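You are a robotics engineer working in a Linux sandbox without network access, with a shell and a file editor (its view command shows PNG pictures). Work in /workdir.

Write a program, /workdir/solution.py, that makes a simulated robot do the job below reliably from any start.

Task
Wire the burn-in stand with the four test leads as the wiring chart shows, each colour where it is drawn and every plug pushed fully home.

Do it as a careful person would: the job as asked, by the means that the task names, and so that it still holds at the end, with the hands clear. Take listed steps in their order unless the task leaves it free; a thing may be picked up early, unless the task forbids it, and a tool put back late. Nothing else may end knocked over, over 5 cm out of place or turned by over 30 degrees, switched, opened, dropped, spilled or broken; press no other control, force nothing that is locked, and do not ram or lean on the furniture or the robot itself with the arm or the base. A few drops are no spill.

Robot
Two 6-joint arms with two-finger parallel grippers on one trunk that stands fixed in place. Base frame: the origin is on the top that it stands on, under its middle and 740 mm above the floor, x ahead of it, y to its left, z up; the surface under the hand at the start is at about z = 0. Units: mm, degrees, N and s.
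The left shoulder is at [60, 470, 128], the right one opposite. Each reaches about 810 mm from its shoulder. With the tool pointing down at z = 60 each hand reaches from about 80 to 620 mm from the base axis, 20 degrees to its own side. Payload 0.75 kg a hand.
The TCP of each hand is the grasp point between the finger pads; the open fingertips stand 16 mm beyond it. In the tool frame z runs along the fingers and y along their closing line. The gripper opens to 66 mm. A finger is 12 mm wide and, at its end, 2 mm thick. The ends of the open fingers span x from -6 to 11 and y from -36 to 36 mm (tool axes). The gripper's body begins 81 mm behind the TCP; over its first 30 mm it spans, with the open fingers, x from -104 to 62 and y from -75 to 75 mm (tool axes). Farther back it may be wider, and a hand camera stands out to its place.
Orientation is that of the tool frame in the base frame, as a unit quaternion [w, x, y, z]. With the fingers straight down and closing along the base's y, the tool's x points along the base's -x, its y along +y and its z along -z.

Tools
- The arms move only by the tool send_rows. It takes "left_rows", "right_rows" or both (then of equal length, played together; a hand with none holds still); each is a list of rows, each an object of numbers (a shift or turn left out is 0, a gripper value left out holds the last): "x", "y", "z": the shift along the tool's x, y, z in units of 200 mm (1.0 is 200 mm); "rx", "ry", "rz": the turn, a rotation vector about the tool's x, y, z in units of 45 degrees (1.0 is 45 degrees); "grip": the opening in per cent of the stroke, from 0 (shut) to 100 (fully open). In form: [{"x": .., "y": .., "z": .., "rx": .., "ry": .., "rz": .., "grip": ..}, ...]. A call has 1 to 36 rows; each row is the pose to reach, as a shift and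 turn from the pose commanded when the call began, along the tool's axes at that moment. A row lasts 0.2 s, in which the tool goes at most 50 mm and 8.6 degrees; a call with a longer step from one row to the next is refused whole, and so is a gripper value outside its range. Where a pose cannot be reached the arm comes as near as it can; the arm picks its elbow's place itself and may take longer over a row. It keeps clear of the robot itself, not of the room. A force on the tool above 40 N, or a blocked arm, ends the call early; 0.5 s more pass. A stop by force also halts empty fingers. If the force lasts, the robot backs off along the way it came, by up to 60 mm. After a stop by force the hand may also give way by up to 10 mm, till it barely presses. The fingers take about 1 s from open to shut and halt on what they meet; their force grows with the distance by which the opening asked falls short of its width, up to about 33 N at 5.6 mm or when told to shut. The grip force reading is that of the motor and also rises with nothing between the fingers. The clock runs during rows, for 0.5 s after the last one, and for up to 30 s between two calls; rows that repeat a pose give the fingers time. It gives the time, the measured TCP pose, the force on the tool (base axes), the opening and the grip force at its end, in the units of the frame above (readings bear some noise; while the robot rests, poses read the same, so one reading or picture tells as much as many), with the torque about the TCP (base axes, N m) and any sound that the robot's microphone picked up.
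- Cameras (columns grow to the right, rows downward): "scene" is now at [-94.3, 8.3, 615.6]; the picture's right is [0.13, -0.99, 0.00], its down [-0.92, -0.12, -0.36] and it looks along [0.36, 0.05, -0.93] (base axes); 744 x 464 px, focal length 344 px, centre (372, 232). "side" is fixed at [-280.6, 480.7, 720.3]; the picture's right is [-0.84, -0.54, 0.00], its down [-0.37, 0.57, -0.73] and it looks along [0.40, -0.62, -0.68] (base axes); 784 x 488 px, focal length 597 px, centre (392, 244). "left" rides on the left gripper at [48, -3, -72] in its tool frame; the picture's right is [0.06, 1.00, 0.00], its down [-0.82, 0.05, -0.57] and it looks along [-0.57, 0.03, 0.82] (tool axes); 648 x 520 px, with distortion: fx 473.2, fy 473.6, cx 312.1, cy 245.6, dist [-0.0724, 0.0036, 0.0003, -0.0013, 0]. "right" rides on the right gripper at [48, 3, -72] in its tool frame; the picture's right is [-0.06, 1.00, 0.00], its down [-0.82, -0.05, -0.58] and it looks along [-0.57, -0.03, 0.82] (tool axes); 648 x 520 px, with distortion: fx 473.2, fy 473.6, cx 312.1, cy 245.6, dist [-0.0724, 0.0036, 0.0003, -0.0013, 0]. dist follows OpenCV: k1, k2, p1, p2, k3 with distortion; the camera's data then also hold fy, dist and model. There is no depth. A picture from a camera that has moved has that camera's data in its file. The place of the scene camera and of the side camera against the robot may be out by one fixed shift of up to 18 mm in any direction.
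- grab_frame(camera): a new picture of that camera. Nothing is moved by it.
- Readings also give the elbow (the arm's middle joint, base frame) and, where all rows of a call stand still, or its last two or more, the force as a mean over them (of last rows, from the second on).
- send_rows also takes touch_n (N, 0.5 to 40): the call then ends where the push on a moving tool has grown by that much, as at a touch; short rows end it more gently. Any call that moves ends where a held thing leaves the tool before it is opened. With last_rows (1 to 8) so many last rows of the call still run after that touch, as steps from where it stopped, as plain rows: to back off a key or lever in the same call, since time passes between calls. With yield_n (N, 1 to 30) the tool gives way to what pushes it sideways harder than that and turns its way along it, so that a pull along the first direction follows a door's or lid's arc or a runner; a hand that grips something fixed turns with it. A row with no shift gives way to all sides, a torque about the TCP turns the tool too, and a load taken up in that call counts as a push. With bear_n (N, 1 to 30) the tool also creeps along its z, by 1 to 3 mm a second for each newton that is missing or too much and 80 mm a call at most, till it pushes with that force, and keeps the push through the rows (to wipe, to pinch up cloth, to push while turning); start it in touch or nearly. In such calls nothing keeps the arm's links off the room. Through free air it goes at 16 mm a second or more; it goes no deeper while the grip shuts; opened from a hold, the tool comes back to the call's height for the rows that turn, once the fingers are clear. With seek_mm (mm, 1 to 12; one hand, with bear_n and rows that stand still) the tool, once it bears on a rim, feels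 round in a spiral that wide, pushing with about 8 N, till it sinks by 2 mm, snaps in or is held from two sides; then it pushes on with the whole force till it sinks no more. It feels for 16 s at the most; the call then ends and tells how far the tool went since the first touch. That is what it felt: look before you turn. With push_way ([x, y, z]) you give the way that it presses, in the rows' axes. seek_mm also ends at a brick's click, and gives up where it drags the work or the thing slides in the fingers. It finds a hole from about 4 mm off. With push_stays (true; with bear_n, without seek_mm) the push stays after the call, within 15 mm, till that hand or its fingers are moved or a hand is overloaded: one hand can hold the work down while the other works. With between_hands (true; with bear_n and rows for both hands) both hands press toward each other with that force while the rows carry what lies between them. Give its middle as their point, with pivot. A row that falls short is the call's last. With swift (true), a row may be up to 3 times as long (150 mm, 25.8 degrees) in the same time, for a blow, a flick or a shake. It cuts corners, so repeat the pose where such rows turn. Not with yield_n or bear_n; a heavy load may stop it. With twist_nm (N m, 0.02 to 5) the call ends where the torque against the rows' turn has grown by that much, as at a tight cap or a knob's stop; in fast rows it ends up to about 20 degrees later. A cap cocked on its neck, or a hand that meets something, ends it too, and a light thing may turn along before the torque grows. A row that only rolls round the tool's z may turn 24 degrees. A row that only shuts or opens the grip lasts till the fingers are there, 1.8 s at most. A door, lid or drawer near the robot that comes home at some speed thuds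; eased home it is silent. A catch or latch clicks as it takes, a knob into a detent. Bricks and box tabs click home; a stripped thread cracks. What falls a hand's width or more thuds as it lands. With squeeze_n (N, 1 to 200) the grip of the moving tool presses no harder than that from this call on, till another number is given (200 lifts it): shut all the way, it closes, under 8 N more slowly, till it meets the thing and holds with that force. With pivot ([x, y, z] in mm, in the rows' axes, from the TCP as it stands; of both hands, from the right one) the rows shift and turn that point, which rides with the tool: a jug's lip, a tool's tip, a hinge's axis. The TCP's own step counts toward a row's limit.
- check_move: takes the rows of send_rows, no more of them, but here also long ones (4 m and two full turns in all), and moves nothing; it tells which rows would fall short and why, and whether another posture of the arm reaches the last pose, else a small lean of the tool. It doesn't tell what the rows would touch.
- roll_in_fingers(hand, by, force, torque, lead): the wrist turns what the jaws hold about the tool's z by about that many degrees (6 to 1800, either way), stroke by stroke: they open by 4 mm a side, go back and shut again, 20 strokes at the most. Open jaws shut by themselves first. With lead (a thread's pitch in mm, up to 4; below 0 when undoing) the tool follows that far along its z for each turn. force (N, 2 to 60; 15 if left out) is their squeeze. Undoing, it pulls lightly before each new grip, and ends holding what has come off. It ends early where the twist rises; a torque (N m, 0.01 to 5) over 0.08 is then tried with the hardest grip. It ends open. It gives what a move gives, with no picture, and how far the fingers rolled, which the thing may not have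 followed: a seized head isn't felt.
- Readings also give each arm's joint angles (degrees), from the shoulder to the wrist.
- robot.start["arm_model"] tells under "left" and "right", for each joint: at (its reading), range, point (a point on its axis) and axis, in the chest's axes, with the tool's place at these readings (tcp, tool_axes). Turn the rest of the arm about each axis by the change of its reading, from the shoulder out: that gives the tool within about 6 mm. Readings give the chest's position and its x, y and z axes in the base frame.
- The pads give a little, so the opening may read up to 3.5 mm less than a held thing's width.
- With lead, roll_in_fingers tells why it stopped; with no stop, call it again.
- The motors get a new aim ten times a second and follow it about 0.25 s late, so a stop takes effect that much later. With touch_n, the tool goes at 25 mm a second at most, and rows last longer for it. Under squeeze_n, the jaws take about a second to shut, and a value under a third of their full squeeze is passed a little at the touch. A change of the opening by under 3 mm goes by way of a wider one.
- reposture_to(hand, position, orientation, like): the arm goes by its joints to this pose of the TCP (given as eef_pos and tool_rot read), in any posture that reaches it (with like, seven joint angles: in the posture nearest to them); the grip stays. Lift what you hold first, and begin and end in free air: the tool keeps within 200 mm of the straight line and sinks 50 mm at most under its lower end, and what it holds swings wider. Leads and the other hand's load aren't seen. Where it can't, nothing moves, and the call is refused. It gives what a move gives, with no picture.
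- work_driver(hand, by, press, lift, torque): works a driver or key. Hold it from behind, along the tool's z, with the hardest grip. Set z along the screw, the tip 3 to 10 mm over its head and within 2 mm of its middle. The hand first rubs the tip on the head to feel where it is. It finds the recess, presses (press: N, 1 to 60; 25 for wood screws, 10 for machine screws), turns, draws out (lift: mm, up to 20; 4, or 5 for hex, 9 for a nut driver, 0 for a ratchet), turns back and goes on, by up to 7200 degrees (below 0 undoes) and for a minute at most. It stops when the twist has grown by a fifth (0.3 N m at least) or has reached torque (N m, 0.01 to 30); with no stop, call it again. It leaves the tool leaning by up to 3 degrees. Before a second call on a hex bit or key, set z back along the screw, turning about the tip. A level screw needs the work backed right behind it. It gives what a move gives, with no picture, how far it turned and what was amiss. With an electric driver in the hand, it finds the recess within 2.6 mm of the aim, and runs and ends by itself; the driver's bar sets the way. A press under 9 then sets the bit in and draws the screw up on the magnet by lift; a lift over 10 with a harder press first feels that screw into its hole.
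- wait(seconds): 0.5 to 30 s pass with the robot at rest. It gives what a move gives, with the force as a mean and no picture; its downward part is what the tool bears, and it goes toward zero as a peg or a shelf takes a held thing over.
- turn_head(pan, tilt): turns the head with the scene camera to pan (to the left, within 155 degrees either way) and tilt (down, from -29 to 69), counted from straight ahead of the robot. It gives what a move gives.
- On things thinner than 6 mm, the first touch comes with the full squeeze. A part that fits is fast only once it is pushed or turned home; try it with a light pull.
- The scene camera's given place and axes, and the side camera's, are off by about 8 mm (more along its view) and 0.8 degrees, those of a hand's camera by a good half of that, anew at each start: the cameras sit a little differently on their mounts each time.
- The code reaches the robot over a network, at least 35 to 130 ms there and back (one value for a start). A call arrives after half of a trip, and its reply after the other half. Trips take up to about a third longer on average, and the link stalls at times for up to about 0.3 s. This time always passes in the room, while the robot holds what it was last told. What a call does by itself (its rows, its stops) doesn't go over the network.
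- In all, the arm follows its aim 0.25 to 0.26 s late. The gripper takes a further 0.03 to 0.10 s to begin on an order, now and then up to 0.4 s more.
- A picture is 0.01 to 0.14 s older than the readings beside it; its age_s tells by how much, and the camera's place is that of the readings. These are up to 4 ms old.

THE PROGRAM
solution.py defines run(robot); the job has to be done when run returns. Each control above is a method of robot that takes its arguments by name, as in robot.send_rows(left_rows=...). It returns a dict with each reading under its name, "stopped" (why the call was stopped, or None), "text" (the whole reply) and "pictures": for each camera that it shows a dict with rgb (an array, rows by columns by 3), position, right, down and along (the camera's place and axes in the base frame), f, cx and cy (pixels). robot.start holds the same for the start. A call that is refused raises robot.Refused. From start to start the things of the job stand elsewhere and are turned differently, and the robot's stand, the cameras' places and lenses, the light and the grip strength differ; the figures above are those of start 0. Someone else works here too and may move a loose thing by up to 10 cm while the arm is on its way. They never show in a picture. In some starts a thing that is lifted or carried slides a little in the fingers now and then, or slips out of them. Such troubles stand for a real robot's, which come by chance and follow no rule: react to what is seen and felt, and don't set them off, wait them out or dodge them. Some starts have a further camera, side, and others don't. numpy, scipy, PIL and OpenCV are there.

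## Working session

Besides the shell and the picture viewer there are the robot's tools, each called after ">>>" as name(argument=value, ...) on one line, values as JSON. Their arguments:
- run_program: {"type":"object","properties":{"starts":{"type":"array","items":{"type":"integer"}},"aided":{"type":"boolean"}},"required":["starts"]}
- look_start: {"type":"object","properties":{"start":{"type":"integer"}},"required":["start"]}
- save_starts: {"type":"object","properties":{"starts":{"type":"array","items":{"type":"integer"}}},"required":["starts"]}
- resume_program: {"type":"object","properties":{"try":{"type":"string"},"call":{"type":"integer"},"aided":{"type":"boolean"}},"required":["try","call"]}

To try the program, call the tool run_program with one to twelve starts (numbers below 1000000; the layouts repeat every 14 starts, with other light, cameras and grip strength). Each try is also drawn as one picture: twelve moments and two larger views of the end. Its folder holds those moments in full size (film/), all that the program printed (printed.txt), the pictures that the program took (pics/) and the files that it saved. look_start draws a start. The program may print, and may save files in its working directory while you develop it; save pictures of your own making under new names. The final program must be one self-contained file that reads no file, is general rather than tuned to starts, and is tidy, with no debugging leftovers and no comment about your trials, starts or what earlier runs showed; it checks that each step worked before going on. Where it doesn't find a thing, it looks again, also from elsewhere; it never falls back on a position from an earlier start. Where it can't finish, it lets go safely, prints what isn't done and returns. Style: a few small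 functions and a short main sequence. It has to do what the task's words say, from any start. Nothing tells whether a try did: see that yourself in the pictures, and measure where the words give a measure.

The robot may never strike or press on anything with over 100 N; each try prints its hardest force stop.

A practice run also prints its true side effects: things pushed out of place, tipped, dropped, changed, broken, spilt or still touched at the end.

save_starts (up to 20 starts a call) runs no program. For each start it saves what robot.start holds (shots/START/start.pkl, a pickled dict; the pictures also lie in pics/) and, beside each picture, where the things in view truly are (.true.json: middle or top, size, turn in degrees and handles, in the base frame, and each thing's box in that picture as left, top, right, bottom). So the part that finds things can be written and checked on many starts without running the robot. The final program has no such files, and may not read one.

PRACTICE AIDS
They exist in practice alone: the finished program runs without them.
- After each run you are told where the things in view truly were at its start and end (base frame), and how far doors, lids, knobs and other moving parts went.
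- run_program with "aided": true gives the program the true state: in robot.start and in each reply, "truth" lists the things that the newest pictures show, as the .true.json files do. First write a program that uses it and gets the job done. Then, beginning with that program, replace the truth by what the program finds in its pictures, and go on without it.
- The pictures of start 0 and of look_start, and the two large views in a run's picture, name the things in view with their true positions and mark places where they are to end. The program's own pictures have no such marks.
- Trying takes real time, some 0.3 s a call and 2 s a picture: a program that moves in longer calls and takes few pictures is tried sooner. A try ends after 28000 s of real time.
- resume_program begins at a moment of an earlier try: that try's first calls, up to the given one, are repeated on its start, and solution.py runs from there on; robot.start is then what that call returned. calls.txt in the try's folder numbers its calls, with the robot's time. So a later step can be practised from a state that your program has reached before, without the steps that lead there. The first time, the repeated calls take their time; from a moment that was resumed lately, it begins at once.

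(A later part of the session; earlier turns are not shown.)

```bash
cd /workdir && ls && wc -l main.py && sed -n 1,330p main.py
```

```text
build.py
det.pkl
det_res.pkl
devtail.py
dv.py
e1.py
e2.py
e3.py
e4.py
e5.py
e6.py
e7.py
e8.py
e9.py
ed.py
edit1.py
edit2.py
edit3.py
edit4.py
edit5.py
edit6.py
edit7.py
ex2.py
exp.py
fing.pkl
fing2.pkl
geo.py
held.pkl
kin.py
lg.sh
lib0.py
main.py
main_v1.py
main_v2.py
main_v3.py
main_v4.py
main_v5.py
mkexp.py
montage.py
mount.pkl
pics
plot.py
ps.sh
rnd.py
rp.py
runs
seat.pkl
seat_res.pkl
seg.sh
shots
show.py
solution.py
start0
t1.py
t10.py
t11.py
t12.py
t13.py
t14.py
t15.py
t16.py
t17.py
t18.py
t2.py
t20.py
t21.py
t22.py
t23.py
t24.py
t25.py
t3.py
t30.py
t31.py
t32.py
t4.py
t40.py
t41.py
t42.py
t43.py
t44.py
t5.py
t6.py
t7.py
t8.py
t9.py
v
vis.py
vis0.py
1109 main.py
"""Wires the burn-in stand as its chart shows, guided by the two hand cameras.

The arms' readings are only roughly true, so each grasp and each insertion is steered by what one
camera sees of the fingers, the plug and the socket together. Units: mm, degrees, N.
"""
from contextlib import suppress
from functools import cache

import cv2
import numpy as np
from scipy.ndimage import map_coordinates
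from scipy.spatial.transform import Rotation

X, Y, Z = np.eye(3)
COLOURS = ("red", "yellow", "blue", "black")
# A plug's frame is at the middle of its body, with x toward the pin.
BODY_HALF, BODY_SIDE, BODY_ROUND, BOOT, PIN = 14.9, 6.4, 2.4, 10.0, 18.0
TIP = (BODY_HALF + PIN) * X
CABLE = 440
# A socket's frame is at the middle of its coloured disc, with x into the hole.
DISC = {"red": 10.2, "yellow": 10.2, "blue": 10.2, "black": 10.45}
# Outline of the finger on the tool's +y side, with y counted from its pad.
FINGER = np.array([[16.4, 19, -30], [6.8, 0, 16], [-2.9, -0.3, 16], [-20.6, 3.8, -40]])
SHOULDER = np.array([60, 470, 128])
BOX_TOP = 115
TILT = 21  # the fingers point this far forward, which keeps the gripper off the boxes
# Where along a lead the fingers may take it, at what tilt, and how much speaks against that. The last are on its cable.
HOLDS = ((-2, TILT, 0), (-2, 28, 7), (-7, 15, 8), (-7, 26, 12), (-7, 8, 25), (0, -20, 60), (-55, TILT, 100), (-75, TILT, 110))
# The same as (slide, tilt, yaw, roll), the best first.
GRIPS = [grip for _, grip in sorted((cost + 0.5 * abs(yaw) + {0: 0, 15: 15, 25: 150}[abs(roll)], (slide, tilt, yaw, roll))
                                    for slide, tilt, cost in HOLDS for yaw in (0, 25, -25) for roll in (0, 15, -15, 25, -25)
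                                    if slide > -BODY_HALF or not roll)]
# Where along a lead the fingers may come down before they slide to their grip, and how much speaks against that.
LANDINGS = {0: 0.0, 12: 0.02, 24: 0.03, -12: 0.02, -25: 0.03, -40: 0.04, -55: 0.05, -70: 0.06}
CRUISE, CARRY = 135, 85  # heights for moving about, empty and with a plug
BURIED = 2.2  # how much cover makes it worth moving a loose plug out of the way
AJAR = 40  # per cent of the opening that clears a plug but not its neighbours


# ---------------------------------------------------------------- geometry

def turn(degrees):
    return Rotation.from_rotvec(np.array(degrees, float), degrees=True).as_matrix()


def turn_of(matrix):
    return Rotation.from_matrix(matrix).as_rotvec(degrees=True)


def unit(v):
    return v / np.linalg.norm(v, axis=-1, keepdims=True)


def length(v):
    return float(np.linalg.norm(v))


def pointing(tilt, heading=0.0, roll=0.0):
    """Tool axes with the fingers down, tilted forward toward a heading and rolled about it."""
    return turn(heading * Z) @ turn(roll * X) @ turn(-tilt * Y) @ np.diag([-1.0, 1, -1])


class Pose:
    """A place and axes. A fitted one also tells what share of its outline was seen and lay on edges."""

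    def __init__(self, place=(0, 0, 0), axes=np.eye(3), seen=0.0, agree=0.0):
        self.place, self.axes, self.seen, self.agree = np.array(place, float), axes, seen, agree

    def __matmul__(self, inner):
        return Pose(self.at(inner.place), self.axes @ inner.axes, inner.seen, inner.agree)

    def at(self, points):
        return self.place + np.asarray(points, float) @ self.axes.T

    def of(self, points):
        return (np.asarray(points, float) - self.place) @ self.axes

    def inverse(self):
        return Pose(self.of(np.zeros(3)), self.axes.T)

    def shifted(self, shift):
        return Pose(self.place + shift, self.axes)

    def heading(self):
        return np.degrees(np.arctan2(self.axes[1, 0], self.axes[0, 0]))


# ---------------------------------------------------------------- pictures

def sample(image, pixels):
    return map_coordinates(image, [pixels[..., 1], pixels[..., 0]], order=1, mode="nearest")


def closed(image, size):
    return cv2.morphologyEx(image, cv2.MORPH_CLOSE, np.ones((size, size), np.uint8))


class View:
    """A white-balanced picture, its camera, and which parts of it the hand hides."""

    def __init__(self, picture):
        rgb = cv2.GaussianBlur(np.asarray(picture["rgb"], np.float32), (0, 0), 0.8)
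        grey = rgb.mean(2)
        self.rgb = rgb / np.median(rgb[grey >= np.percentile(grey, 82)], axis=0)
        r, g, b = np.moveaxis(self.rgb, -1, 0)
        self.shade = {"red": r - np.maximum(g, b), "yellow": np.minimum(r, g) - b,
                      "blue": b - np.maximum(r, g), "black": -self.rgb.max(2)}
        self.lens = np.array([[picture["f"], 0, picture["cx"]], [0, picture["fy"], picture["cy"]], [0, 0, 1.0]])
        self.dist = np.array(picture["dist"], float)
        self.camera = Pose(picture["position"], turn(turn_of(np.c_[picture["right"], picture["down"], picture["along"]])))
        self.hidden = np.zeros(grey.shape, np.uint8)

    def project(self, points):
        p = self.camera.of(points)
        x, y = np.moveaxis(p[..., :2] / np.maximum(p[..., 2:], 1), -1, 0)
        r2 = np.minimum(x * x + y * y, 2)
        k1, k2, p1, p2, k3 = self.dist
        k = 1 + r2 * (k1 + r2 * (k2 + r2 * k3))
        u = x * k + 2 * p1 * x * y + p2 * (r2 + 2 * x * x)
        v = y * k + 2 * p2 * x * y + p1 * (r2 + 2 * y * y)
        return np.stack([u, v], -1) * np.diag(self.lens)[:2] + self.lens[:2, 2]

    def ray(self, pixels):
        flat = cv2.undistortPoints(np.array(pixels, float).reshape(-1, 1, 2), self.lens, self.dist)[:, 0]
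        return unit(np.c_[flat, np.ones(len(flat))] @ self.camera.axes.T).reshape(np.shape(pixels)[:-1] + (3,))

    def sees(self, pixels):
        height, width = self.hidden.shape
        u, v = np.moveaxis(np.round(pixels).astype(int), -1, 0)
        inside = (u > 1) & (u < width - 2) & (v > 1) & (v < height - 2)
        return inside & (self.hidden[np.clip(v, 0, height - 1), np.clip(u, 0, width - 1)] == 0)

    def hide(self, points, margin):
        hull = cv2.convexHull(np.round(self.project(points)).astype(np.int32))
        cv2.fillConvexPoly(self.hidden, hull, 1)
        cv2.polylines(self.hidden, [hull], True, 1, 2 * margin)

    def mask(self, colour, darker=0.45):
        top = -self.shade["black"]
        if colour == "black":
            around = closed(np.where(self.hidden, np.float32(0.6), top), 91)
            found = (top < darker * around) & (top - self.rgb.min(2) < 0.17)
        else:
            found = self.shade[colour] > 0.22 * top + 0.04
        return (found & (self.hidden == 0)).astype(np.uint8)


def edge_offsets(image, pixels, normals, reach):
    """How far along each normal an image falls off most steeply, and whether that is an edge."""
    steps = np.arange(-reach - 1.5, reach + 1.6, 0.5)
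    values = sample(image, pixels[:, None] + normals[:, None] * steps[:, None])
    fall, steps = values[:, :-4] - values[:, 4:], steps[2:-2]
    best = np.argmax((fall * np.exp(-0.5 * (steps / reach) ** 2))[:, 1:-1], axis=1) + 1
    a, b, c = (fall[np.arange(len(best)), best + k] for k in (-1, 0, 1))
    return steps[best] + 0.5 * np.clip((a - c) / np.minimum(2 * (a + c - 2 * b), -1e-9), -1, 1), b > 0.025


def fit_outline(view, outline, guess, slack, reaches):
    """Moves a guessed pose till its outline lies on the picture's edges.

    slack: how far it may shift along and turn about each of its axes; reaches: search widths in pixels.
    """
    pose, stiff = guess, np.asarray(slack, float) ** -2
    for reach in reaches:
        points, outs, colour = outline(view.camera.place, pose)
        seen = view.sees(view.project(points))
        if seen.sum() < 10:
            return Pose(guess.place, guess.axes)
        points, outs = points[seen], outs[seen]
        pixels = view.project(points)
        normals = unit(view.project(points + 0.1 * outs) - pixels)
        offsets, sharp = edge_offsets(view.shade[colour], pixels, normals, reach)
        moves = list(guess.axes.T) + [np.radians(np.cross(a, points - pose.place)) for a in guess.axes.T]
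        slope = np.stack([((view.project(points + 0.01 * m) - pixels) * normals).sum(1) * 100 for m in moves], 1)
        away = np.r_[guess.of(pose.place), turn_of(guess.axes.T @ pose.axes)]
        step = np.zeros(6)
        for width in (reach, reach / 2, reach / 3, reach / 3):
            weights = sharp / (1 + ((offsets - slope @ step) / width) ** 2) ** 2
            step = np.linalg.solve(slope.T @ (slope * weights[:, None]) + np.diag(stiff),
                                   slope.T @ (weights * offsets) - stiff * away)
        agree = sharp & (np.abs(offsets - slope @ step) < 1)
        pose = Pose(pose.place + guess.axes @ step[:3], turn(guess.axes @ step[3:]) @ pose.axes, seen.mean(), agree.mean())
    DRAW(view, outline, pose)  #D
    return pose


def best_fit(view, outline, guesses, slack):
    fits = [fit_outline(view, outline, guess, slack, reaches) for guess in guesses for reaches in ((12, 8, 5, 3, 2, 2), (4, 3, 2, 2))]
    return max(fits, key=lambda fit: fit.agree)


def edge_points(eye, starts, ends, inside, count):
    """Points along straight edges, each with the direction that leads out of the outline there."""
    outs = unit(np.cross(ends - starts, starts - eye))
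    outs *= np.sign(((starts - inside) * outs).sum(1, keepdims=True))
    return np.linspace(starts, ends, count, axis=1).reshape(-1, 3), np.repeat(outs, count, axis=0)


def finger_corners(opening, side):
    return (FINGER + opening / 2 * Y) * (1, side, 1)


def open_fingers_outline(eye, pose):
    parts = []
    for side in (1, -1):
        corners = pose.at(finger_corners(66, side))
        starts, spans = corners[[1, 1, 2]], corners[[0, 2, 3]] - corners[[1, 1, 2]]
        parts.append(edge_points(eye, starts + 0.1 * spans, starts + [[.35], [.9], [.45]] * spans, corners.mean(0), 12))
    points, outs = (np.concatenate(part) for part in zip(*parts))
    return points, outs, "black"


def disc_outline(colour):
    angles = np.linspace(0, 2 * np.pi, 64, endpoint=False)
    spokes = np.c_[0 * angles, np.cos(angles), np.sin(angles)]

    def outline(eye, pose):
        points = pose.at(DISC[colour] * spokes)
        outs = unit(np.cross(np.cross(X, spokes) @ pose.axes.T, points - eye))
        return points, outs, colour
    return outline


def body_corners(less=0.0):
    signs = np.array([[x, y, z] for x in (-1, 1) for y in (-1, 1) for z in (-1, 1)])
    return signs * (np.array([BODY_HALF, BODY_SIDE, BODY_SIDE]) - less)


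def plug_outline(colour):
    """The outline of the body and its boot. The pin is left out, since it mirrors what is around it."""
    def outline(eye, pose):
        axis, sight = pose.axes[:, 0], unit(pose.place - eye)
        side = unit(np.cross(axis, sight))
        corners = pose.at(body_corners(BODY_ROUND))
        flat = (corners - eye) @ np.c_[side, np.cross(side, sight)] / ((corners - eye) @ sight)[:, None]
        ring = cv2.convexHull(flat.astype(np.float32), returnPoints=False)[:, 0]
        points, outs = edge_points(eye, corners[ring], corners[np.roll(ring, -1)], pose.place, 14)
        bends = unit(np.linspace(np.roll(outs[::14], 1, axis=0), outs[::14], 6, axis=1)[:, 1:-1].reshape(-1, 3))
        outs = np.r_[outs, bends]
        points = np.r_[points, np.repeat(corners[ring], 4, axis=0)] + BODY_ROUND * outs
        free = (outs @ axis > -0.2) | (np.abs((points - pose.place) @ side) > 4.6)
        share, sides = np.tile(np.linspace(0.35, 0.9, 6), 2)[:, None], np.repeat([side, -side], 6, axis=0)
        boot = pose.place - axis * (BODY_HALF + BOOT * share) + sides * (4.1 - 1.2 * share)
        points = np.r_[points[free], boot]
        return points, np.r_[outs[free], sides], colour
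    return outline


# ---------------------------------------------------------------- finding things

def find_discs(view, colour):
    """The socket discs of one colour that a view shows whole."""
    found = []
    for contour in cv2.findContours(view.mask(colour, 0.72), cv2.RETR_EXTERNAL, cv2.CHAIN_APPROX_NONE)[0]:
        area = cv2.contourArea(contour)
        if not 250 < area < 8000:
            continue
        centre, sizes, _ = cv2.fitEllipse(contour)
        if abs(area / (np.pi / 4 * sizes[0] * sizes[1]) - 1) > 0.1 or max(sizes) > 2.5 * min(sizes):
            continue
        ray = view.ray(centre)
        distance = DISC[colour] * view.lens[0, 0] * np.sqrt(np.pi * abs(ray[0]) / area / (ray @ view.camera.axes[:, 2]) ** 3)
        disc = fit_outline(view, disc_outline(colour), Pose(view.camera.place + ray * distance), (30, 30, 30, .1, 8, 8), (5, 3, 2))
        if disc.agree > 0.8 and disc.seen > 0.7:
            found.append(disc)
    return found


def cover(view, mask, places, axes):
    """How well plugs at these places, with their cables, cover a mask and leave its surroundings bare."""
    inside = np.array([[x, 0, 0] for x in (-44, -40, -36, -22, -18, -12, -6, 0, 6, 12)] + [[x, y, 0] for x in (-11, 11) for y in (-4, 4)])
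    beside = np.array([[x, y, 0] for x in (-12, -4, 4, 12) for y in (-11, 11)] + [[x, y, 0] for x in (-21, 21) for y in (-6, 6)] + [[40, 0, 0], [44, 0, 0]])
    on, off = (sample(mask, view.project(places[..., None, :] + points @ axes.T)).mean(-1) for points in (inside, beside))
    return on - off


def thick_patches(view, mask):
    """The table's points under each patch of a mask that is about as thick as a plug or two."""
    rows, columns = np.indices(mask.shape)
    sink = -np.stack([columns, rows, np.ones_like(rows)], -1) @ (view.camera.axes @ np.linalg.inv(view.lens))[2]
    height = view.camera.place[2] - BODY_SIDE
    scale = height / np.maximum(sink, 1e-3) / view.lens[0, 0]
    thick = (cv2.distanceTransform(mask, cv2.DIST_L2, 5) * scale > 4.6) & (sink > 0.3)
    count, labels = cv2.connectedComponents(thick.astype(np.uint8))
    for patch in (labels == k for k in range(1, count)):
        if 10 < (scale[patch] ** 2).sum() < 900:
            rays = view.ray(np.argwhere(patch)[::patch.sum() // 60 + 1, ::-1])
            yield view.camera.place - rays * height / rays[:, 2:]


def colour_maps(view, colour):
    """Masks of a colour, bridged where other leads cross it, each with a soft map that leaves hidden parts open."""
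    others = np.max([view.mask(c) for c in COLOURS if c != colour], axis=0)
    for darker in (0.45, 0.57, 0.7) if colour == "black" else (1,):
        mask = view.mask(colour, darker)
        mask = closed(mask | others & closed(mask, 15), 5)
        yield mask, cv2.GaussianBlur(np.maximum(mask, np.float32(0.5) * (others | view.hidden)), (0, 0), 2)


def fit_plug(view, colour, soft, places, headings, least):
    """The best first guess at a plug among places and headings, and the fit from it or its reverse if that is good."""
    turns = [turn(angle * Z) for angle in headings]
    scores = np.array([cover(view, soft, places, axes) for axes in turns])
    order = np.argsort(-scores.max(1))
    ways = [order[0]] + [k for k in order if turns[k][:, 0] @ turns[order[0]][:, 0] < 0.7][:1]
    guesses = [Pose(places[scores[k].argmax()], turns[k]) for k in ways]
    fits = [best_fit(view, plug_outline(colour), [guess], (12, 12, 12, 4, 4, 30)) for guess in guesses]
    merits = [fit.agree * fit.seen + cover(view, soft, fit.place, fit.axes) for fit in fits]
    plug = fits[np.argmax(merits)]
    plug.merit = max(merits)  #D
    return guesses[0], [plug] if plug.agree * plug.seen > 0.5 and max(merits) > least else []


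def find_plugs(view, colour):
    """The plugs of one colour that lie on the table."""
    found = []
    for mask, soft in colour_maps(view, colour):
        for places in thick_patches(view, mask):
            while len(places) > 3:
                guess, fits = fit_plug(view, colour, soft, places, range(0, 360, 6), 1.5 if colour == "black" else 1.1)
                found += fits
                places = places[np.any(np.abs(guess.of(places)) > (24, 8, 99), axis=1)]
    return merged(found, 11)


def refind_plug(view, colour, plug, within):
    """A plug as seen from near by, where it is expected within some distance."""
    steps = np.arange(-within, within + 1, 2)
    places = plug.place + np.array([(x, y, 0) for x in steps for y in steps])
    fits = [fit for _, soft in colour_maps(view, colour)
```

```bash
cd /workdir && sed -n 330,720p main.py
```

```text
    fits = [fit for _, soft in colour_maps(view, colour)
            for fit in fit_plug(view, colour, soft, places, plug.heading() + np.arange(-15, 16, 5), 1)[1]]
    return on_table(max(fits, key=lambda fit: fit.agree * fit.seen), view.camera.place, 5) if fits else None


def on_table(plug, eye, within=0):
    """A plug's pose levelled and moved along the line of sight onto the table, since its distance is seen poorly."""
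    ray, height = plug.place - eye, np.clip(plug.place[2], BODY_SIDE - within, BODY_SIDE + within)
    return Pose(eye + ray * (height - eye[2]) / ray[2], turn(plug.heading() * Z))


def clutter(view, colour, plug):
    """For each landing, what share of the ground under and between the fingers is covered by other leads."""
    view.hide(plug.at(body_corners()), 3)
    masks = {c: view.mask(c).astype(np.float32) for c in COLOURS}
    every, others = np.max(list(masks.values()), axis=0), np.max([masks[c] for c in COLOURS if c != colour], axis=0)
    under = np.array([(x, side * y, -4) for x in range(-9, 10, 2) for y in (10, 12, 14, 16, 18) for side in (1, -1)])
    between = np.array([(x, y, -4) for x in range(-9, 10, 2) for y in range(-8, 9, 2)])
    return {landing: sum(sample(mask, view.project(plug.at(ground + landing * X))).mean()
                         for mask, ground in ((every, under), (others, between))) for landing in LANDINGS}


def chart_marks(view):
    """The chart's coloured sockets from left to right, each as (its colour, the colour of the lead drawn to it)."""
    masks = {colour: view.mask(colour, 0.6).astype(np.float32) for colour in COLOURS}
    drawn = closed(np.max(list(masks.values()), axis=0), 3)
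    depth = cv2.distanceTransform(drawn.astype(np.uint8), cv2.DIST_L2, 5)
    count, labels, stats, centres = cv2.connectedComponentsWithStats((depth > 5.5).astype(np.uint8))
    fan = np.radians(np.arange(-35, 36, 5))
    down = -np.c_[np.sin(fan), np.cos(fan)]  # the hand cameras' pictures are upside down
    marks = []
    for k in range(1, count):
        radius, centre = depth[labels == k].max(), centres[k]
        if 6.3 < radius < 16 and max(stats[k, 2:4]) < 2.6 * (radius - 4) and view.ray(centre)[2] > -0.6:
            disc = {c: sample(mask, centre - 0.65 * radius * down).mean() for c, mask in masks.items()}
            line = {c: sample(mask, centre + radius * np.multiply.outer((1.6, 2, 2.4, 2.8), down)).mean(0).max() for c, mask in masks.items()}
            if max(line.values()) > 0.8 and sample(drawn, centre - 1.4 * radius * down).mean() < 0.3:
                marks.append((-centre[0], max(disc, key=disc.get), max(line, key=line.get)))
    return [mark[1:] for mark in sorted(marks)]


def nearest(poses, place, within):
    close = [pose for pose in poses if length(pose.place - place) < within]
    return min(close, key=lambda pose: length(pose.place - place), default=None)


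def merged(poses, within):
    """One pose, the best seen, for each group that lies close together."""
    kept = []
    for pose in sorted(poses, key=lambda pose: -pose.agree * pose.seen):
        if not nearest(kept, pose.place, within):
            kept.append(pose)
    return kept


# ---------------------------------------------------------------- a hand

class Trouble(Exception):
    """A step has not worked."""


class Hand:
    def __init__(self, robot, name):
        self.robot, self.name, self.side = robot, name, 1 if name == "left" else -1
        self.read(robot.start)
        self.mount = self.true_mount = self.tool.inverse() @ View(robot.start["pictures"][name]).camera
        self.held = None  # the held plug's pose in the tool's frame
        self.heard = ""

    def read(self, reply):
        w, x, y, z = reply[self.name + "_tool_rot"]
        self.tool = Pose(reply[self.name + "_eef_pos"], Rotation.from_quat([x, y, z, w]).as_matrix())
        self.opening, self.force = reply[self.name + "_gripper_width"], np.array(reply[self.name + "_contact_force"])
        self.wrist, self.stopped = self.side * reply[self.name + "_joint angles"][6], reply.get("stopped")

    def outward(self, pose):
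        """The level direction from the shoulder to a pose."""
        return unit((pose.place - SHOULDER * (1, self.side, 1)) * (1, 1, 0))

    def turn_to(self, goal):
        """The turn to a goal about the tool's axes, the long way round where the wrist has no room for the short one."""
        by = turn_of(self.tool.axes.T @ goal.axes)
        swing = np.degrees(np.arcsin(np.cross(self.outward(self.tool), self.outward(goal))[2]))
        return by * (1 - 360 / length(by)) if abs(by[2]) > 70 and abs(self.wrist - by[2] - swing) > 180 else by

    def row(self, goal, share=1.0):
        values = np.r_[self.tool.of(goal.place) / 200, self.turn_to(goal) / 45] * share
        return dict(zip(("x", "y", "z", "rx", "ry", "rz"), values.tolist()))

    def send(self, rows, **options):
        try:
            reply = self.robot.send_rows(**{self.name + "_rows": rows}, **options)
        except self.robot.Refused as refusal:
            raise Trouble(f"a move was refused ({refusal})") from refusal
        self.read(reply)
        self.heard += "".join(line for line in reply["text"].splitlines() if line.startswith("heard"))

    def move(self, goal, step=35.0, **options):
        """Shifts the command by what the tool lacks to its goal, which also takes out sag and friction."""
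        count = int(np.clip(np.ceil(max(length(goal.place - self.tool.place) / step, length(self.turn_to(goal)) / 7)), 1, 35))
        self.send([self.row(goal, k / count) for k in [*range(1, count + 1), count]], **options)

    def settle(self, goal, within):
        for _ in range(4):
            self.move(goal)
            if length(self.tool.place - goal.place) < within:
                break

    def run_up(self, goal, back):
        """Comes to a goal from farther back, so that friction holds every joint on the same side as it goes on."""
        self.send([self.row(goal.shifted(share * back)) for share in (1, 1, 0.5, 0.2, 0, 0)])

    def travel(self, goal, height=CRUISE):
        """Goes up, over and down to a goal."""
        if self.tool.place[2] < height - 25:
            self.move(Pose([*self.tool.place[:2], height], self.tool.axes))
        self.move(Pose([*goal.place[:2], max(height, goal.place[2])], goal.axes))
        self.move(goal)

    def reaches(self, goal):
        """Whether the tool gets to a pose, with some room to spare."""
        rows = [self.row(goal.shifted(spare)) for spare in (70 * Z, 6 * X, 6 * Y, -6 * X, -6 * Y)]
        return "fall short" not in self.robot.check_move(**{self.name + "_rows": rows})["text"]

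    def grip(self, percent):
        self.send([{"grip": percent}] * 2)

    def seek(self, way):
        self.send([{}] * 10, bear_n=10, seek_mm=5, push_way=(self.tool.axes.T @ way).tolist())

    def park(self):
        """Goes out of the other hand's way, by the joints if the wrist has wound up."""
        goal = Pose([280, 450 * self.side, 300], pointing(0))
        self.travel(goal)
        if length(turn_of(self.tool.axes @ goal.axes.T)) > 20:
            with suppress(self.robot.Refused):
                self.read(self.robot.reposture_to(hand=self.name, position=goal.place.tolist(), orientation=[0, 0, 1, 0],
                                                  like=[0, 0, 0, 80, 0, 100, 0]))

    def look(self):
        view = View(self.robot.grab_frame(camera=self.name)["pictures"][self.name])
        self.tool = view.camera @ self.mount.inverse()
        view.camera = self.tool @ self.true_mount
        for side in (1, -1):
            corners = finger_corners(self.opening + 1, side)
            root = [corners[1] + 1.45 * (corners[0] - corners[1]), corners[2] + 1.6 * (corners[3] - corners[2]), (-20, 60 * side, -60)]
            view.hide(self.tool.at(np.r_[corners, root]), 4)
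        SEEN(view, self)  #D
        return view

    def look_from(self, goal):
        self.travel(goal)
        return self.look()


# ---------------------------------------------------------------- the survey

class Socket:
    def __init__(self, colour, lead, pose):
        self.colour, self.lead, self.pose = colour, lead, pose
        self.filled_by, self.home, self.failures = None, False, 0


def calibrate(hand):
    """Finds where the camera truly sits from the open fingers, which alone stay dark in all views."""
    hand.grip(100)
    for x in (160, 200, 130):
        views = [hand.look_from(Pose([x, y * hand.side, 170], pointing(-20))) for y in (290, 210, 130, 50)]
        view = views[0]
        view.shade["black"] = np.min([v.shade["black"] for v in views], axis=0)
        view.camera, view.hidden = hand.mount, 0 * view.hidden
        fingers = fit_outline(view, open_fingers_outline, Pose(), (5, 5, 5, .3, .3, .3), (45, 25, 10, 5, 3, 2, 2))
        LOG("calibrate", hand.name, fingers.place, fingers.agree)  #D
        if fingers.agree > 0.6:
            hand.true_mount = fingers.inverse() @ hand.mount
            return hand.park()
    raise Trouble(f"the {hand.name} camera does not make out its fingers")


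def read_chart(hand, x, z, tilt):
    for heading in (0, -9, 9, -18, 18, -27, 27):
        marks = chart_marks(hand.look_from(Pose([x, 0, z], pointing(tilt, heading))))
        LOG("chart", "".join(a[:3] + "/" + b[:3] + " " for a, b in marks))  #D
        if sorted(lead for _, lead in marks) == sorted(2 * list(COLOURS)):
            return marks
    return []


def see_row(hands, x, z):
    """The stand's coloured sockets from left to right, each as (its colour, its pose)."""
    discs = []
    for hand in hands:
        for y in (0, 120, 240):
            view = hand.look_from(Pose([x, y * hand.side, z], pointing(22)))
            discs += [(c, disc) for c in COLOURS for disc in find_discs(view, c) if 12 < disc.place[2] < 65]
        hand.park()
    front = np.median([disc.place[0] for _, disc in discs]) if discs else 0
    row = [(c, disc) for c in COLOURS for disc in merged([d for k, d in discs if k == c and abs(d.place[0] - front) < 35], 40)]
    LOG("row", [d.place for c, d in sorted(row, key=lambda item: -item[1].place[1])])  #D
    return sorted(row, key=lambda item: -item[1].place[1])


def find_sockets(hands):
    """The sockets to be wired, once the chart's row of colours and the stand's agree."""
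    for chart_pose, row_pose in (((160, 300, 15), (200, 190)), ((160, 340, 8), (180, 220)), ((185, 280, 14), (215, 165))):
        for order in (hands, hands[::-1]):
            marks, row = read_chart(order[0], *chart_pose), see_row(order, *row_pose)
            if marks and [colour for colour, _ in row] == [colour for colour, _ in marks]:
                return [Socket(colour, lead, disc) for (colour, lead), (_, disc) in zip(marks, row)]
    raise Trouble("the chart and the stand's sockets cannot be made out")


def cable(start, end):
    """Where a lead's cable is likely to lie, from one of its ends to a little past its middle."""
    t = np.linspace(0, 1, 41)[:, None]
    for reach in range(60, 400, 15):
        a, b, c, d = (pose.at(-back * X)[:2] for pose, back in ((start, 30), (start, reach), (end, reach), (end, 30)))
        curve = (1 - t) ** 3 * a + 3 * (1 - t) ** 2 * t * b + 3 * (1 - t) * t ** 2 * c + t ** 3 * d
        if np.linalg.norm(np.diff(curve, axis=0), axis=1).sum() > CABLE:
            break
    return curve[:25]


def crowding(plug, points):
    """How near some points on the table come to the part of a lead where the fingers take its plug."""
    spots = plug.at(np.outer((-45, -30, -15, 0, 15), X))[:, None, :2]
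    return np.exp(-(np.linalg.norm(spots - points, axis=2).min(1) / 28) ** 2) @ (0.3, 0.5, 1, 1, 0.5)


class Bench:
    """The sockets, and where the loose plugs of each colour were last seen."""

    def __init__(self, sockets):
        self.sockets, self.plugs = sockets, {colour: [] for colour in COLOURS}
        self.front = np.median([socket.pose.place[0] for socket in sockets]) - 5
        self.tried = []  # the colour, place and landing of every grip so far

    def empty(self, colour=None):
        return [s for s in self.sockets if not s.filled_by and colour in (None, s.lead)]

    def twin(self, socket):
        return next(s for s in self.sockets if s.lead == socket.lead and s is not socket)

    def tries(self, colour, plug):
        return [landing for c, place, landing in self.tried if c == colour and length(place - plug.place) < 35]

    def pairs(self):
        """A loose plug for each empty socket that has one, so that no lead crosses itself."""
        pairs = {}
        for colour, known in self.plugs.items():
            sockets = self.empty(colour)
            plugs = sorted(known, key=lambda plug: plug.place[0] + 100 * len(self.tries(colour, plug)))[:len(sockets)]
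            if len(plugs) == 1:
                sockets.sort(key=lambda socket: abs(socket.pose.place[1] - plugs[0].place[1]))
            pairs.update(zip(sockets, sorted(plugs, key=lambda plug: -plug.place[1])))
        return pairs

    def look_down(self, hand, x, y, z=210):
        """Notes the loose plugs below a place. Returns the view and those plugs."""
        view, seen = hand.look_from(Pose([x, y, z], pointing(-25))), {}
        for colour in {socket.lead for socket in self.empty()}:
            filled = [s.pose for s in self.sockets if s.filled_by and s.lead == colour]
            seen[colour] = [on_table(plug, view.camera.place) for plug in find_plugs(view, colour)
                            if abs(plug.place[1] - y) < 125 and plug.place[0] < self.front + 5
                            and not (plug.place[2] > 9 and nearest(filled, plug.at(TIP), 50))]
            unseen = [plug for plug in self.plugs[colour] if not nearest(seen[colour], plug.place, 40)]
            if len(seen[colour] + unseen) > len(self.empty(colour)):
                unseen = [plug for plug in unseen if abs(plug.place[1] - y) > 110]
            self.plugs[colour] = seen[colour] + unseen
        return view, seen

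    def sweep(self, hand, again=0):
        """Searches one hand's half of the table anew, each further time from other places."""
        for known in self.plugs.values():
            known[:] = [plug for plug in known if plug.place[1] * hand.side < 0]
        x, z, ys = ((150, 210, (20, 160, 300)), (215, 180, (0, 95, 190, 285, 380)), (120, 190, (50, 140, 230, 320)))[again % 3]
        for y in ys:
            self.look_down(hand, x, y * hand.side, z)
        LOG("plugs", {c[:3]: [np.r_[p.place[:2], p.heading()] for p in ps] for c, ps in self.plugs.items() if self.empty(c)})  #D

    def free_places(self, hand, socket):
        """Places for a socket's plug, the best first: near the socket, off the other leads, and not across a loose one."""
        pairs, twin = {s: plug for s, plug in self.pairs().items() if s is not socket}, self.twin(socket)
        lines = [cable(s.pose, self.twin(s).pose) for s in self.sockets if s.lead != socket.lead]
        lines += [plug.at(np.outer(range(-90, 31, 15), X))[:, :2] for plug in pairs.values()]

        def drawbacks(place):
            low, high = sorted((place.place[1], pairs.get(twin, twin.pose).place[1]))
            passed = sum(low < plug.place[1] < high for plug in pairs.values())
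            return sum(crowding(place, line) for line in lines) + passed + abs(place.place[1] - socket.pose.place[1]) / 150
        return sorted((Pose([self.front - back, y * hand.side, BODY_SIDE]) for back in (75, 100, 125) for y in range(-20, 301, 10)),
                      key=drawbacks)

    def clears(self, tool):
        """Whether a hand that is ajar keeps off the boxes and the plugs in them."""
        body = [(x, y, -81) for x in np.linspace(-104, 62, 18) for y in range(-75, 76, 25)] + [(75, -25, -55), (75, 25, -55)]
        fingers = [(x, y * side, 16 - up) for up in range(0, 90, 8) for x in (-6 - 0.3 * up, 2, 11 + 0.15 * up)
                   for y in (13, 14 + 0.2 * up, 15 + 0.4 * up) for side in (1, -1)]
        x, y, z = tool.at(body + fingers).T
        plugs = [(x > self.front - 42) & (abs(y - s.pose.place[1]) < 12) & (z < 50) for s in self.sockets if s.filled_by]
        return not np.any(plugs + [(x > self.front) & (z < BOX_TOP)])


# ---------------------------------------------------------------- taking and leaving a plug

def grip_pose(plug, slide=-2, tilt=TILT, yaw=0, roll=0):
    """Where the tool holds a plug, its fingertips level with the plug's underside."""
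    axes = pointing(tilt, yaw, roll)
    return plug @ Pose(slide * X + (0.22 * abs(roll) - 5) * Z - axes @ (2, 0, 16), axes)


def gets_to(hand, tool, bench):
    return bench.clears(tool) and hand.reaches(tool)


def by_cable(grip):
    return grip[0] < -BODY_HALF


def landing_pose(plug, grip, landing):
    return grip_pose(plug, landing if landing and not by_cable(grip) else grip[0], *grip[1:])


def find_grip(hand, plug, bench, landing=0):
    """The best way for this hand to hold a plug, if there is one."""
    plug = Pose([*plug.place[:2], BODY_SIDE], plug.axes)
    for grip in GRIPS if plug.place[1] * hand.side > -130 else ():
        if landing and by_cable(grip):
            return None
        if gets_to(hand, grip_pose(plug, *grip), bench) and (not landing or gets_to(hand, landing_pose(plug, grip, landing), bench)):
            return grip


def overlook(hand, colour, plug, bench):
    """Looks at a plug from above. Returns its pose, the best landing, and whether a cable may lie on its pin."""
    bench.plugs[colour].remove(plug)
    x, y = max(plug.place[0] + 20, 140), plug.place[1]
    for viewpoint in ((x, y), (x - 45, y + 45, 180), (x - 45, y - 45, 180)):
        view, seen = bench.look_down(hand, *viewpoint)
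        if found := nearest(seen[colour], plug.place, 50 if len(bench.empty(colour)) > 1 else 130):
            bench.plugs[colour].remove(found)
            tries, covered = bench.tries(colour, found), clutter(view, colour, found)
            landings = sorted(LANDINGS, key=lambda k: LANDINGS[k] + covered[k] + 0.1 * tries.count(k))
            landing = next(k for k in landings if not k or find_grip(hand, found, bench, k))
            LOG("clutter", np.r_[found.place[:2], found.heading()], list(covered.values()), landing)  #D
            bench.tried.append((colour, found.place, landing))
            return found, landing, landing < 0 or not landing and covered[24] > 0.02
    raise Trouble("the plug is not where it was seen")


def hover(hand, plug, landing, bench, standoff):
    """Goes to stand off from the best grip on a plug, and returns that grip."""
    grip = find_grip(hand, plug, bench, landing) or find_grip(hand, plug, bench)
    LOG("grip", grip)  #D
    if not grip:
        raise Trouble("the hand cannot get at the plug")
    goal = grip_pose(plug, *grip)
    if length(hand.turn_to(goal)) > 20 or standoff[2] < -50:
        hand.travel(goal @ Pose((15, standoff[1], -68)), 100)
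    if standoff[2] > -50:
        hand.settle(goal @ Pose(standoff), 4)
    return grip


def close_in(hand, colour, plug, landing, bench):
    """Comes down to just above a plug. Returns its pose as seen from there and a grip that suits it."""
    for aside in (0, 18, -18):
        hover(hand, plug, landing, bench, (15, aside, -68))
        if near := refind_plug(hand.look(), colour, plug, 32):
            LOG("plug far", near.place, near.heading())  #D
            hand.grip(AJAR)
            grip = hover(hand, near, landing, bench, (0, 0, -26))
            nearer = refind_plug(hand.look(), colour, near, 10)
            LOG("plug near", nearer and (nearer.place, nearer.heading()))  #D
            return nearer or near, grip
    raise Trouble("the plug no longer lies where it was")


def lower_onto_table(hand, goal):
    """Goes down till the fingers touch. Friction can pass for a touch, so one well above the goal is tried again."""
    for force in (4, 6):
        hand.move(goal.shifted(-8 * Z), 3, touch_n=force)
        LOG("down", hand.tool.place - goal.place)  #D
        if hand.tool.place[2] < goal.place[2] + 3.5:
            break
    hand.move(hand.tool.shifted(3 * Z))


def get_astride(hand, plug, grip, landing, bench):
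    """Sets the fingers down at a landing and slides them to their grip, which pushes other cables aside."""
    goal, start = grip_pose(plug, *grip), landing_pose(plug, grip, landing)
```

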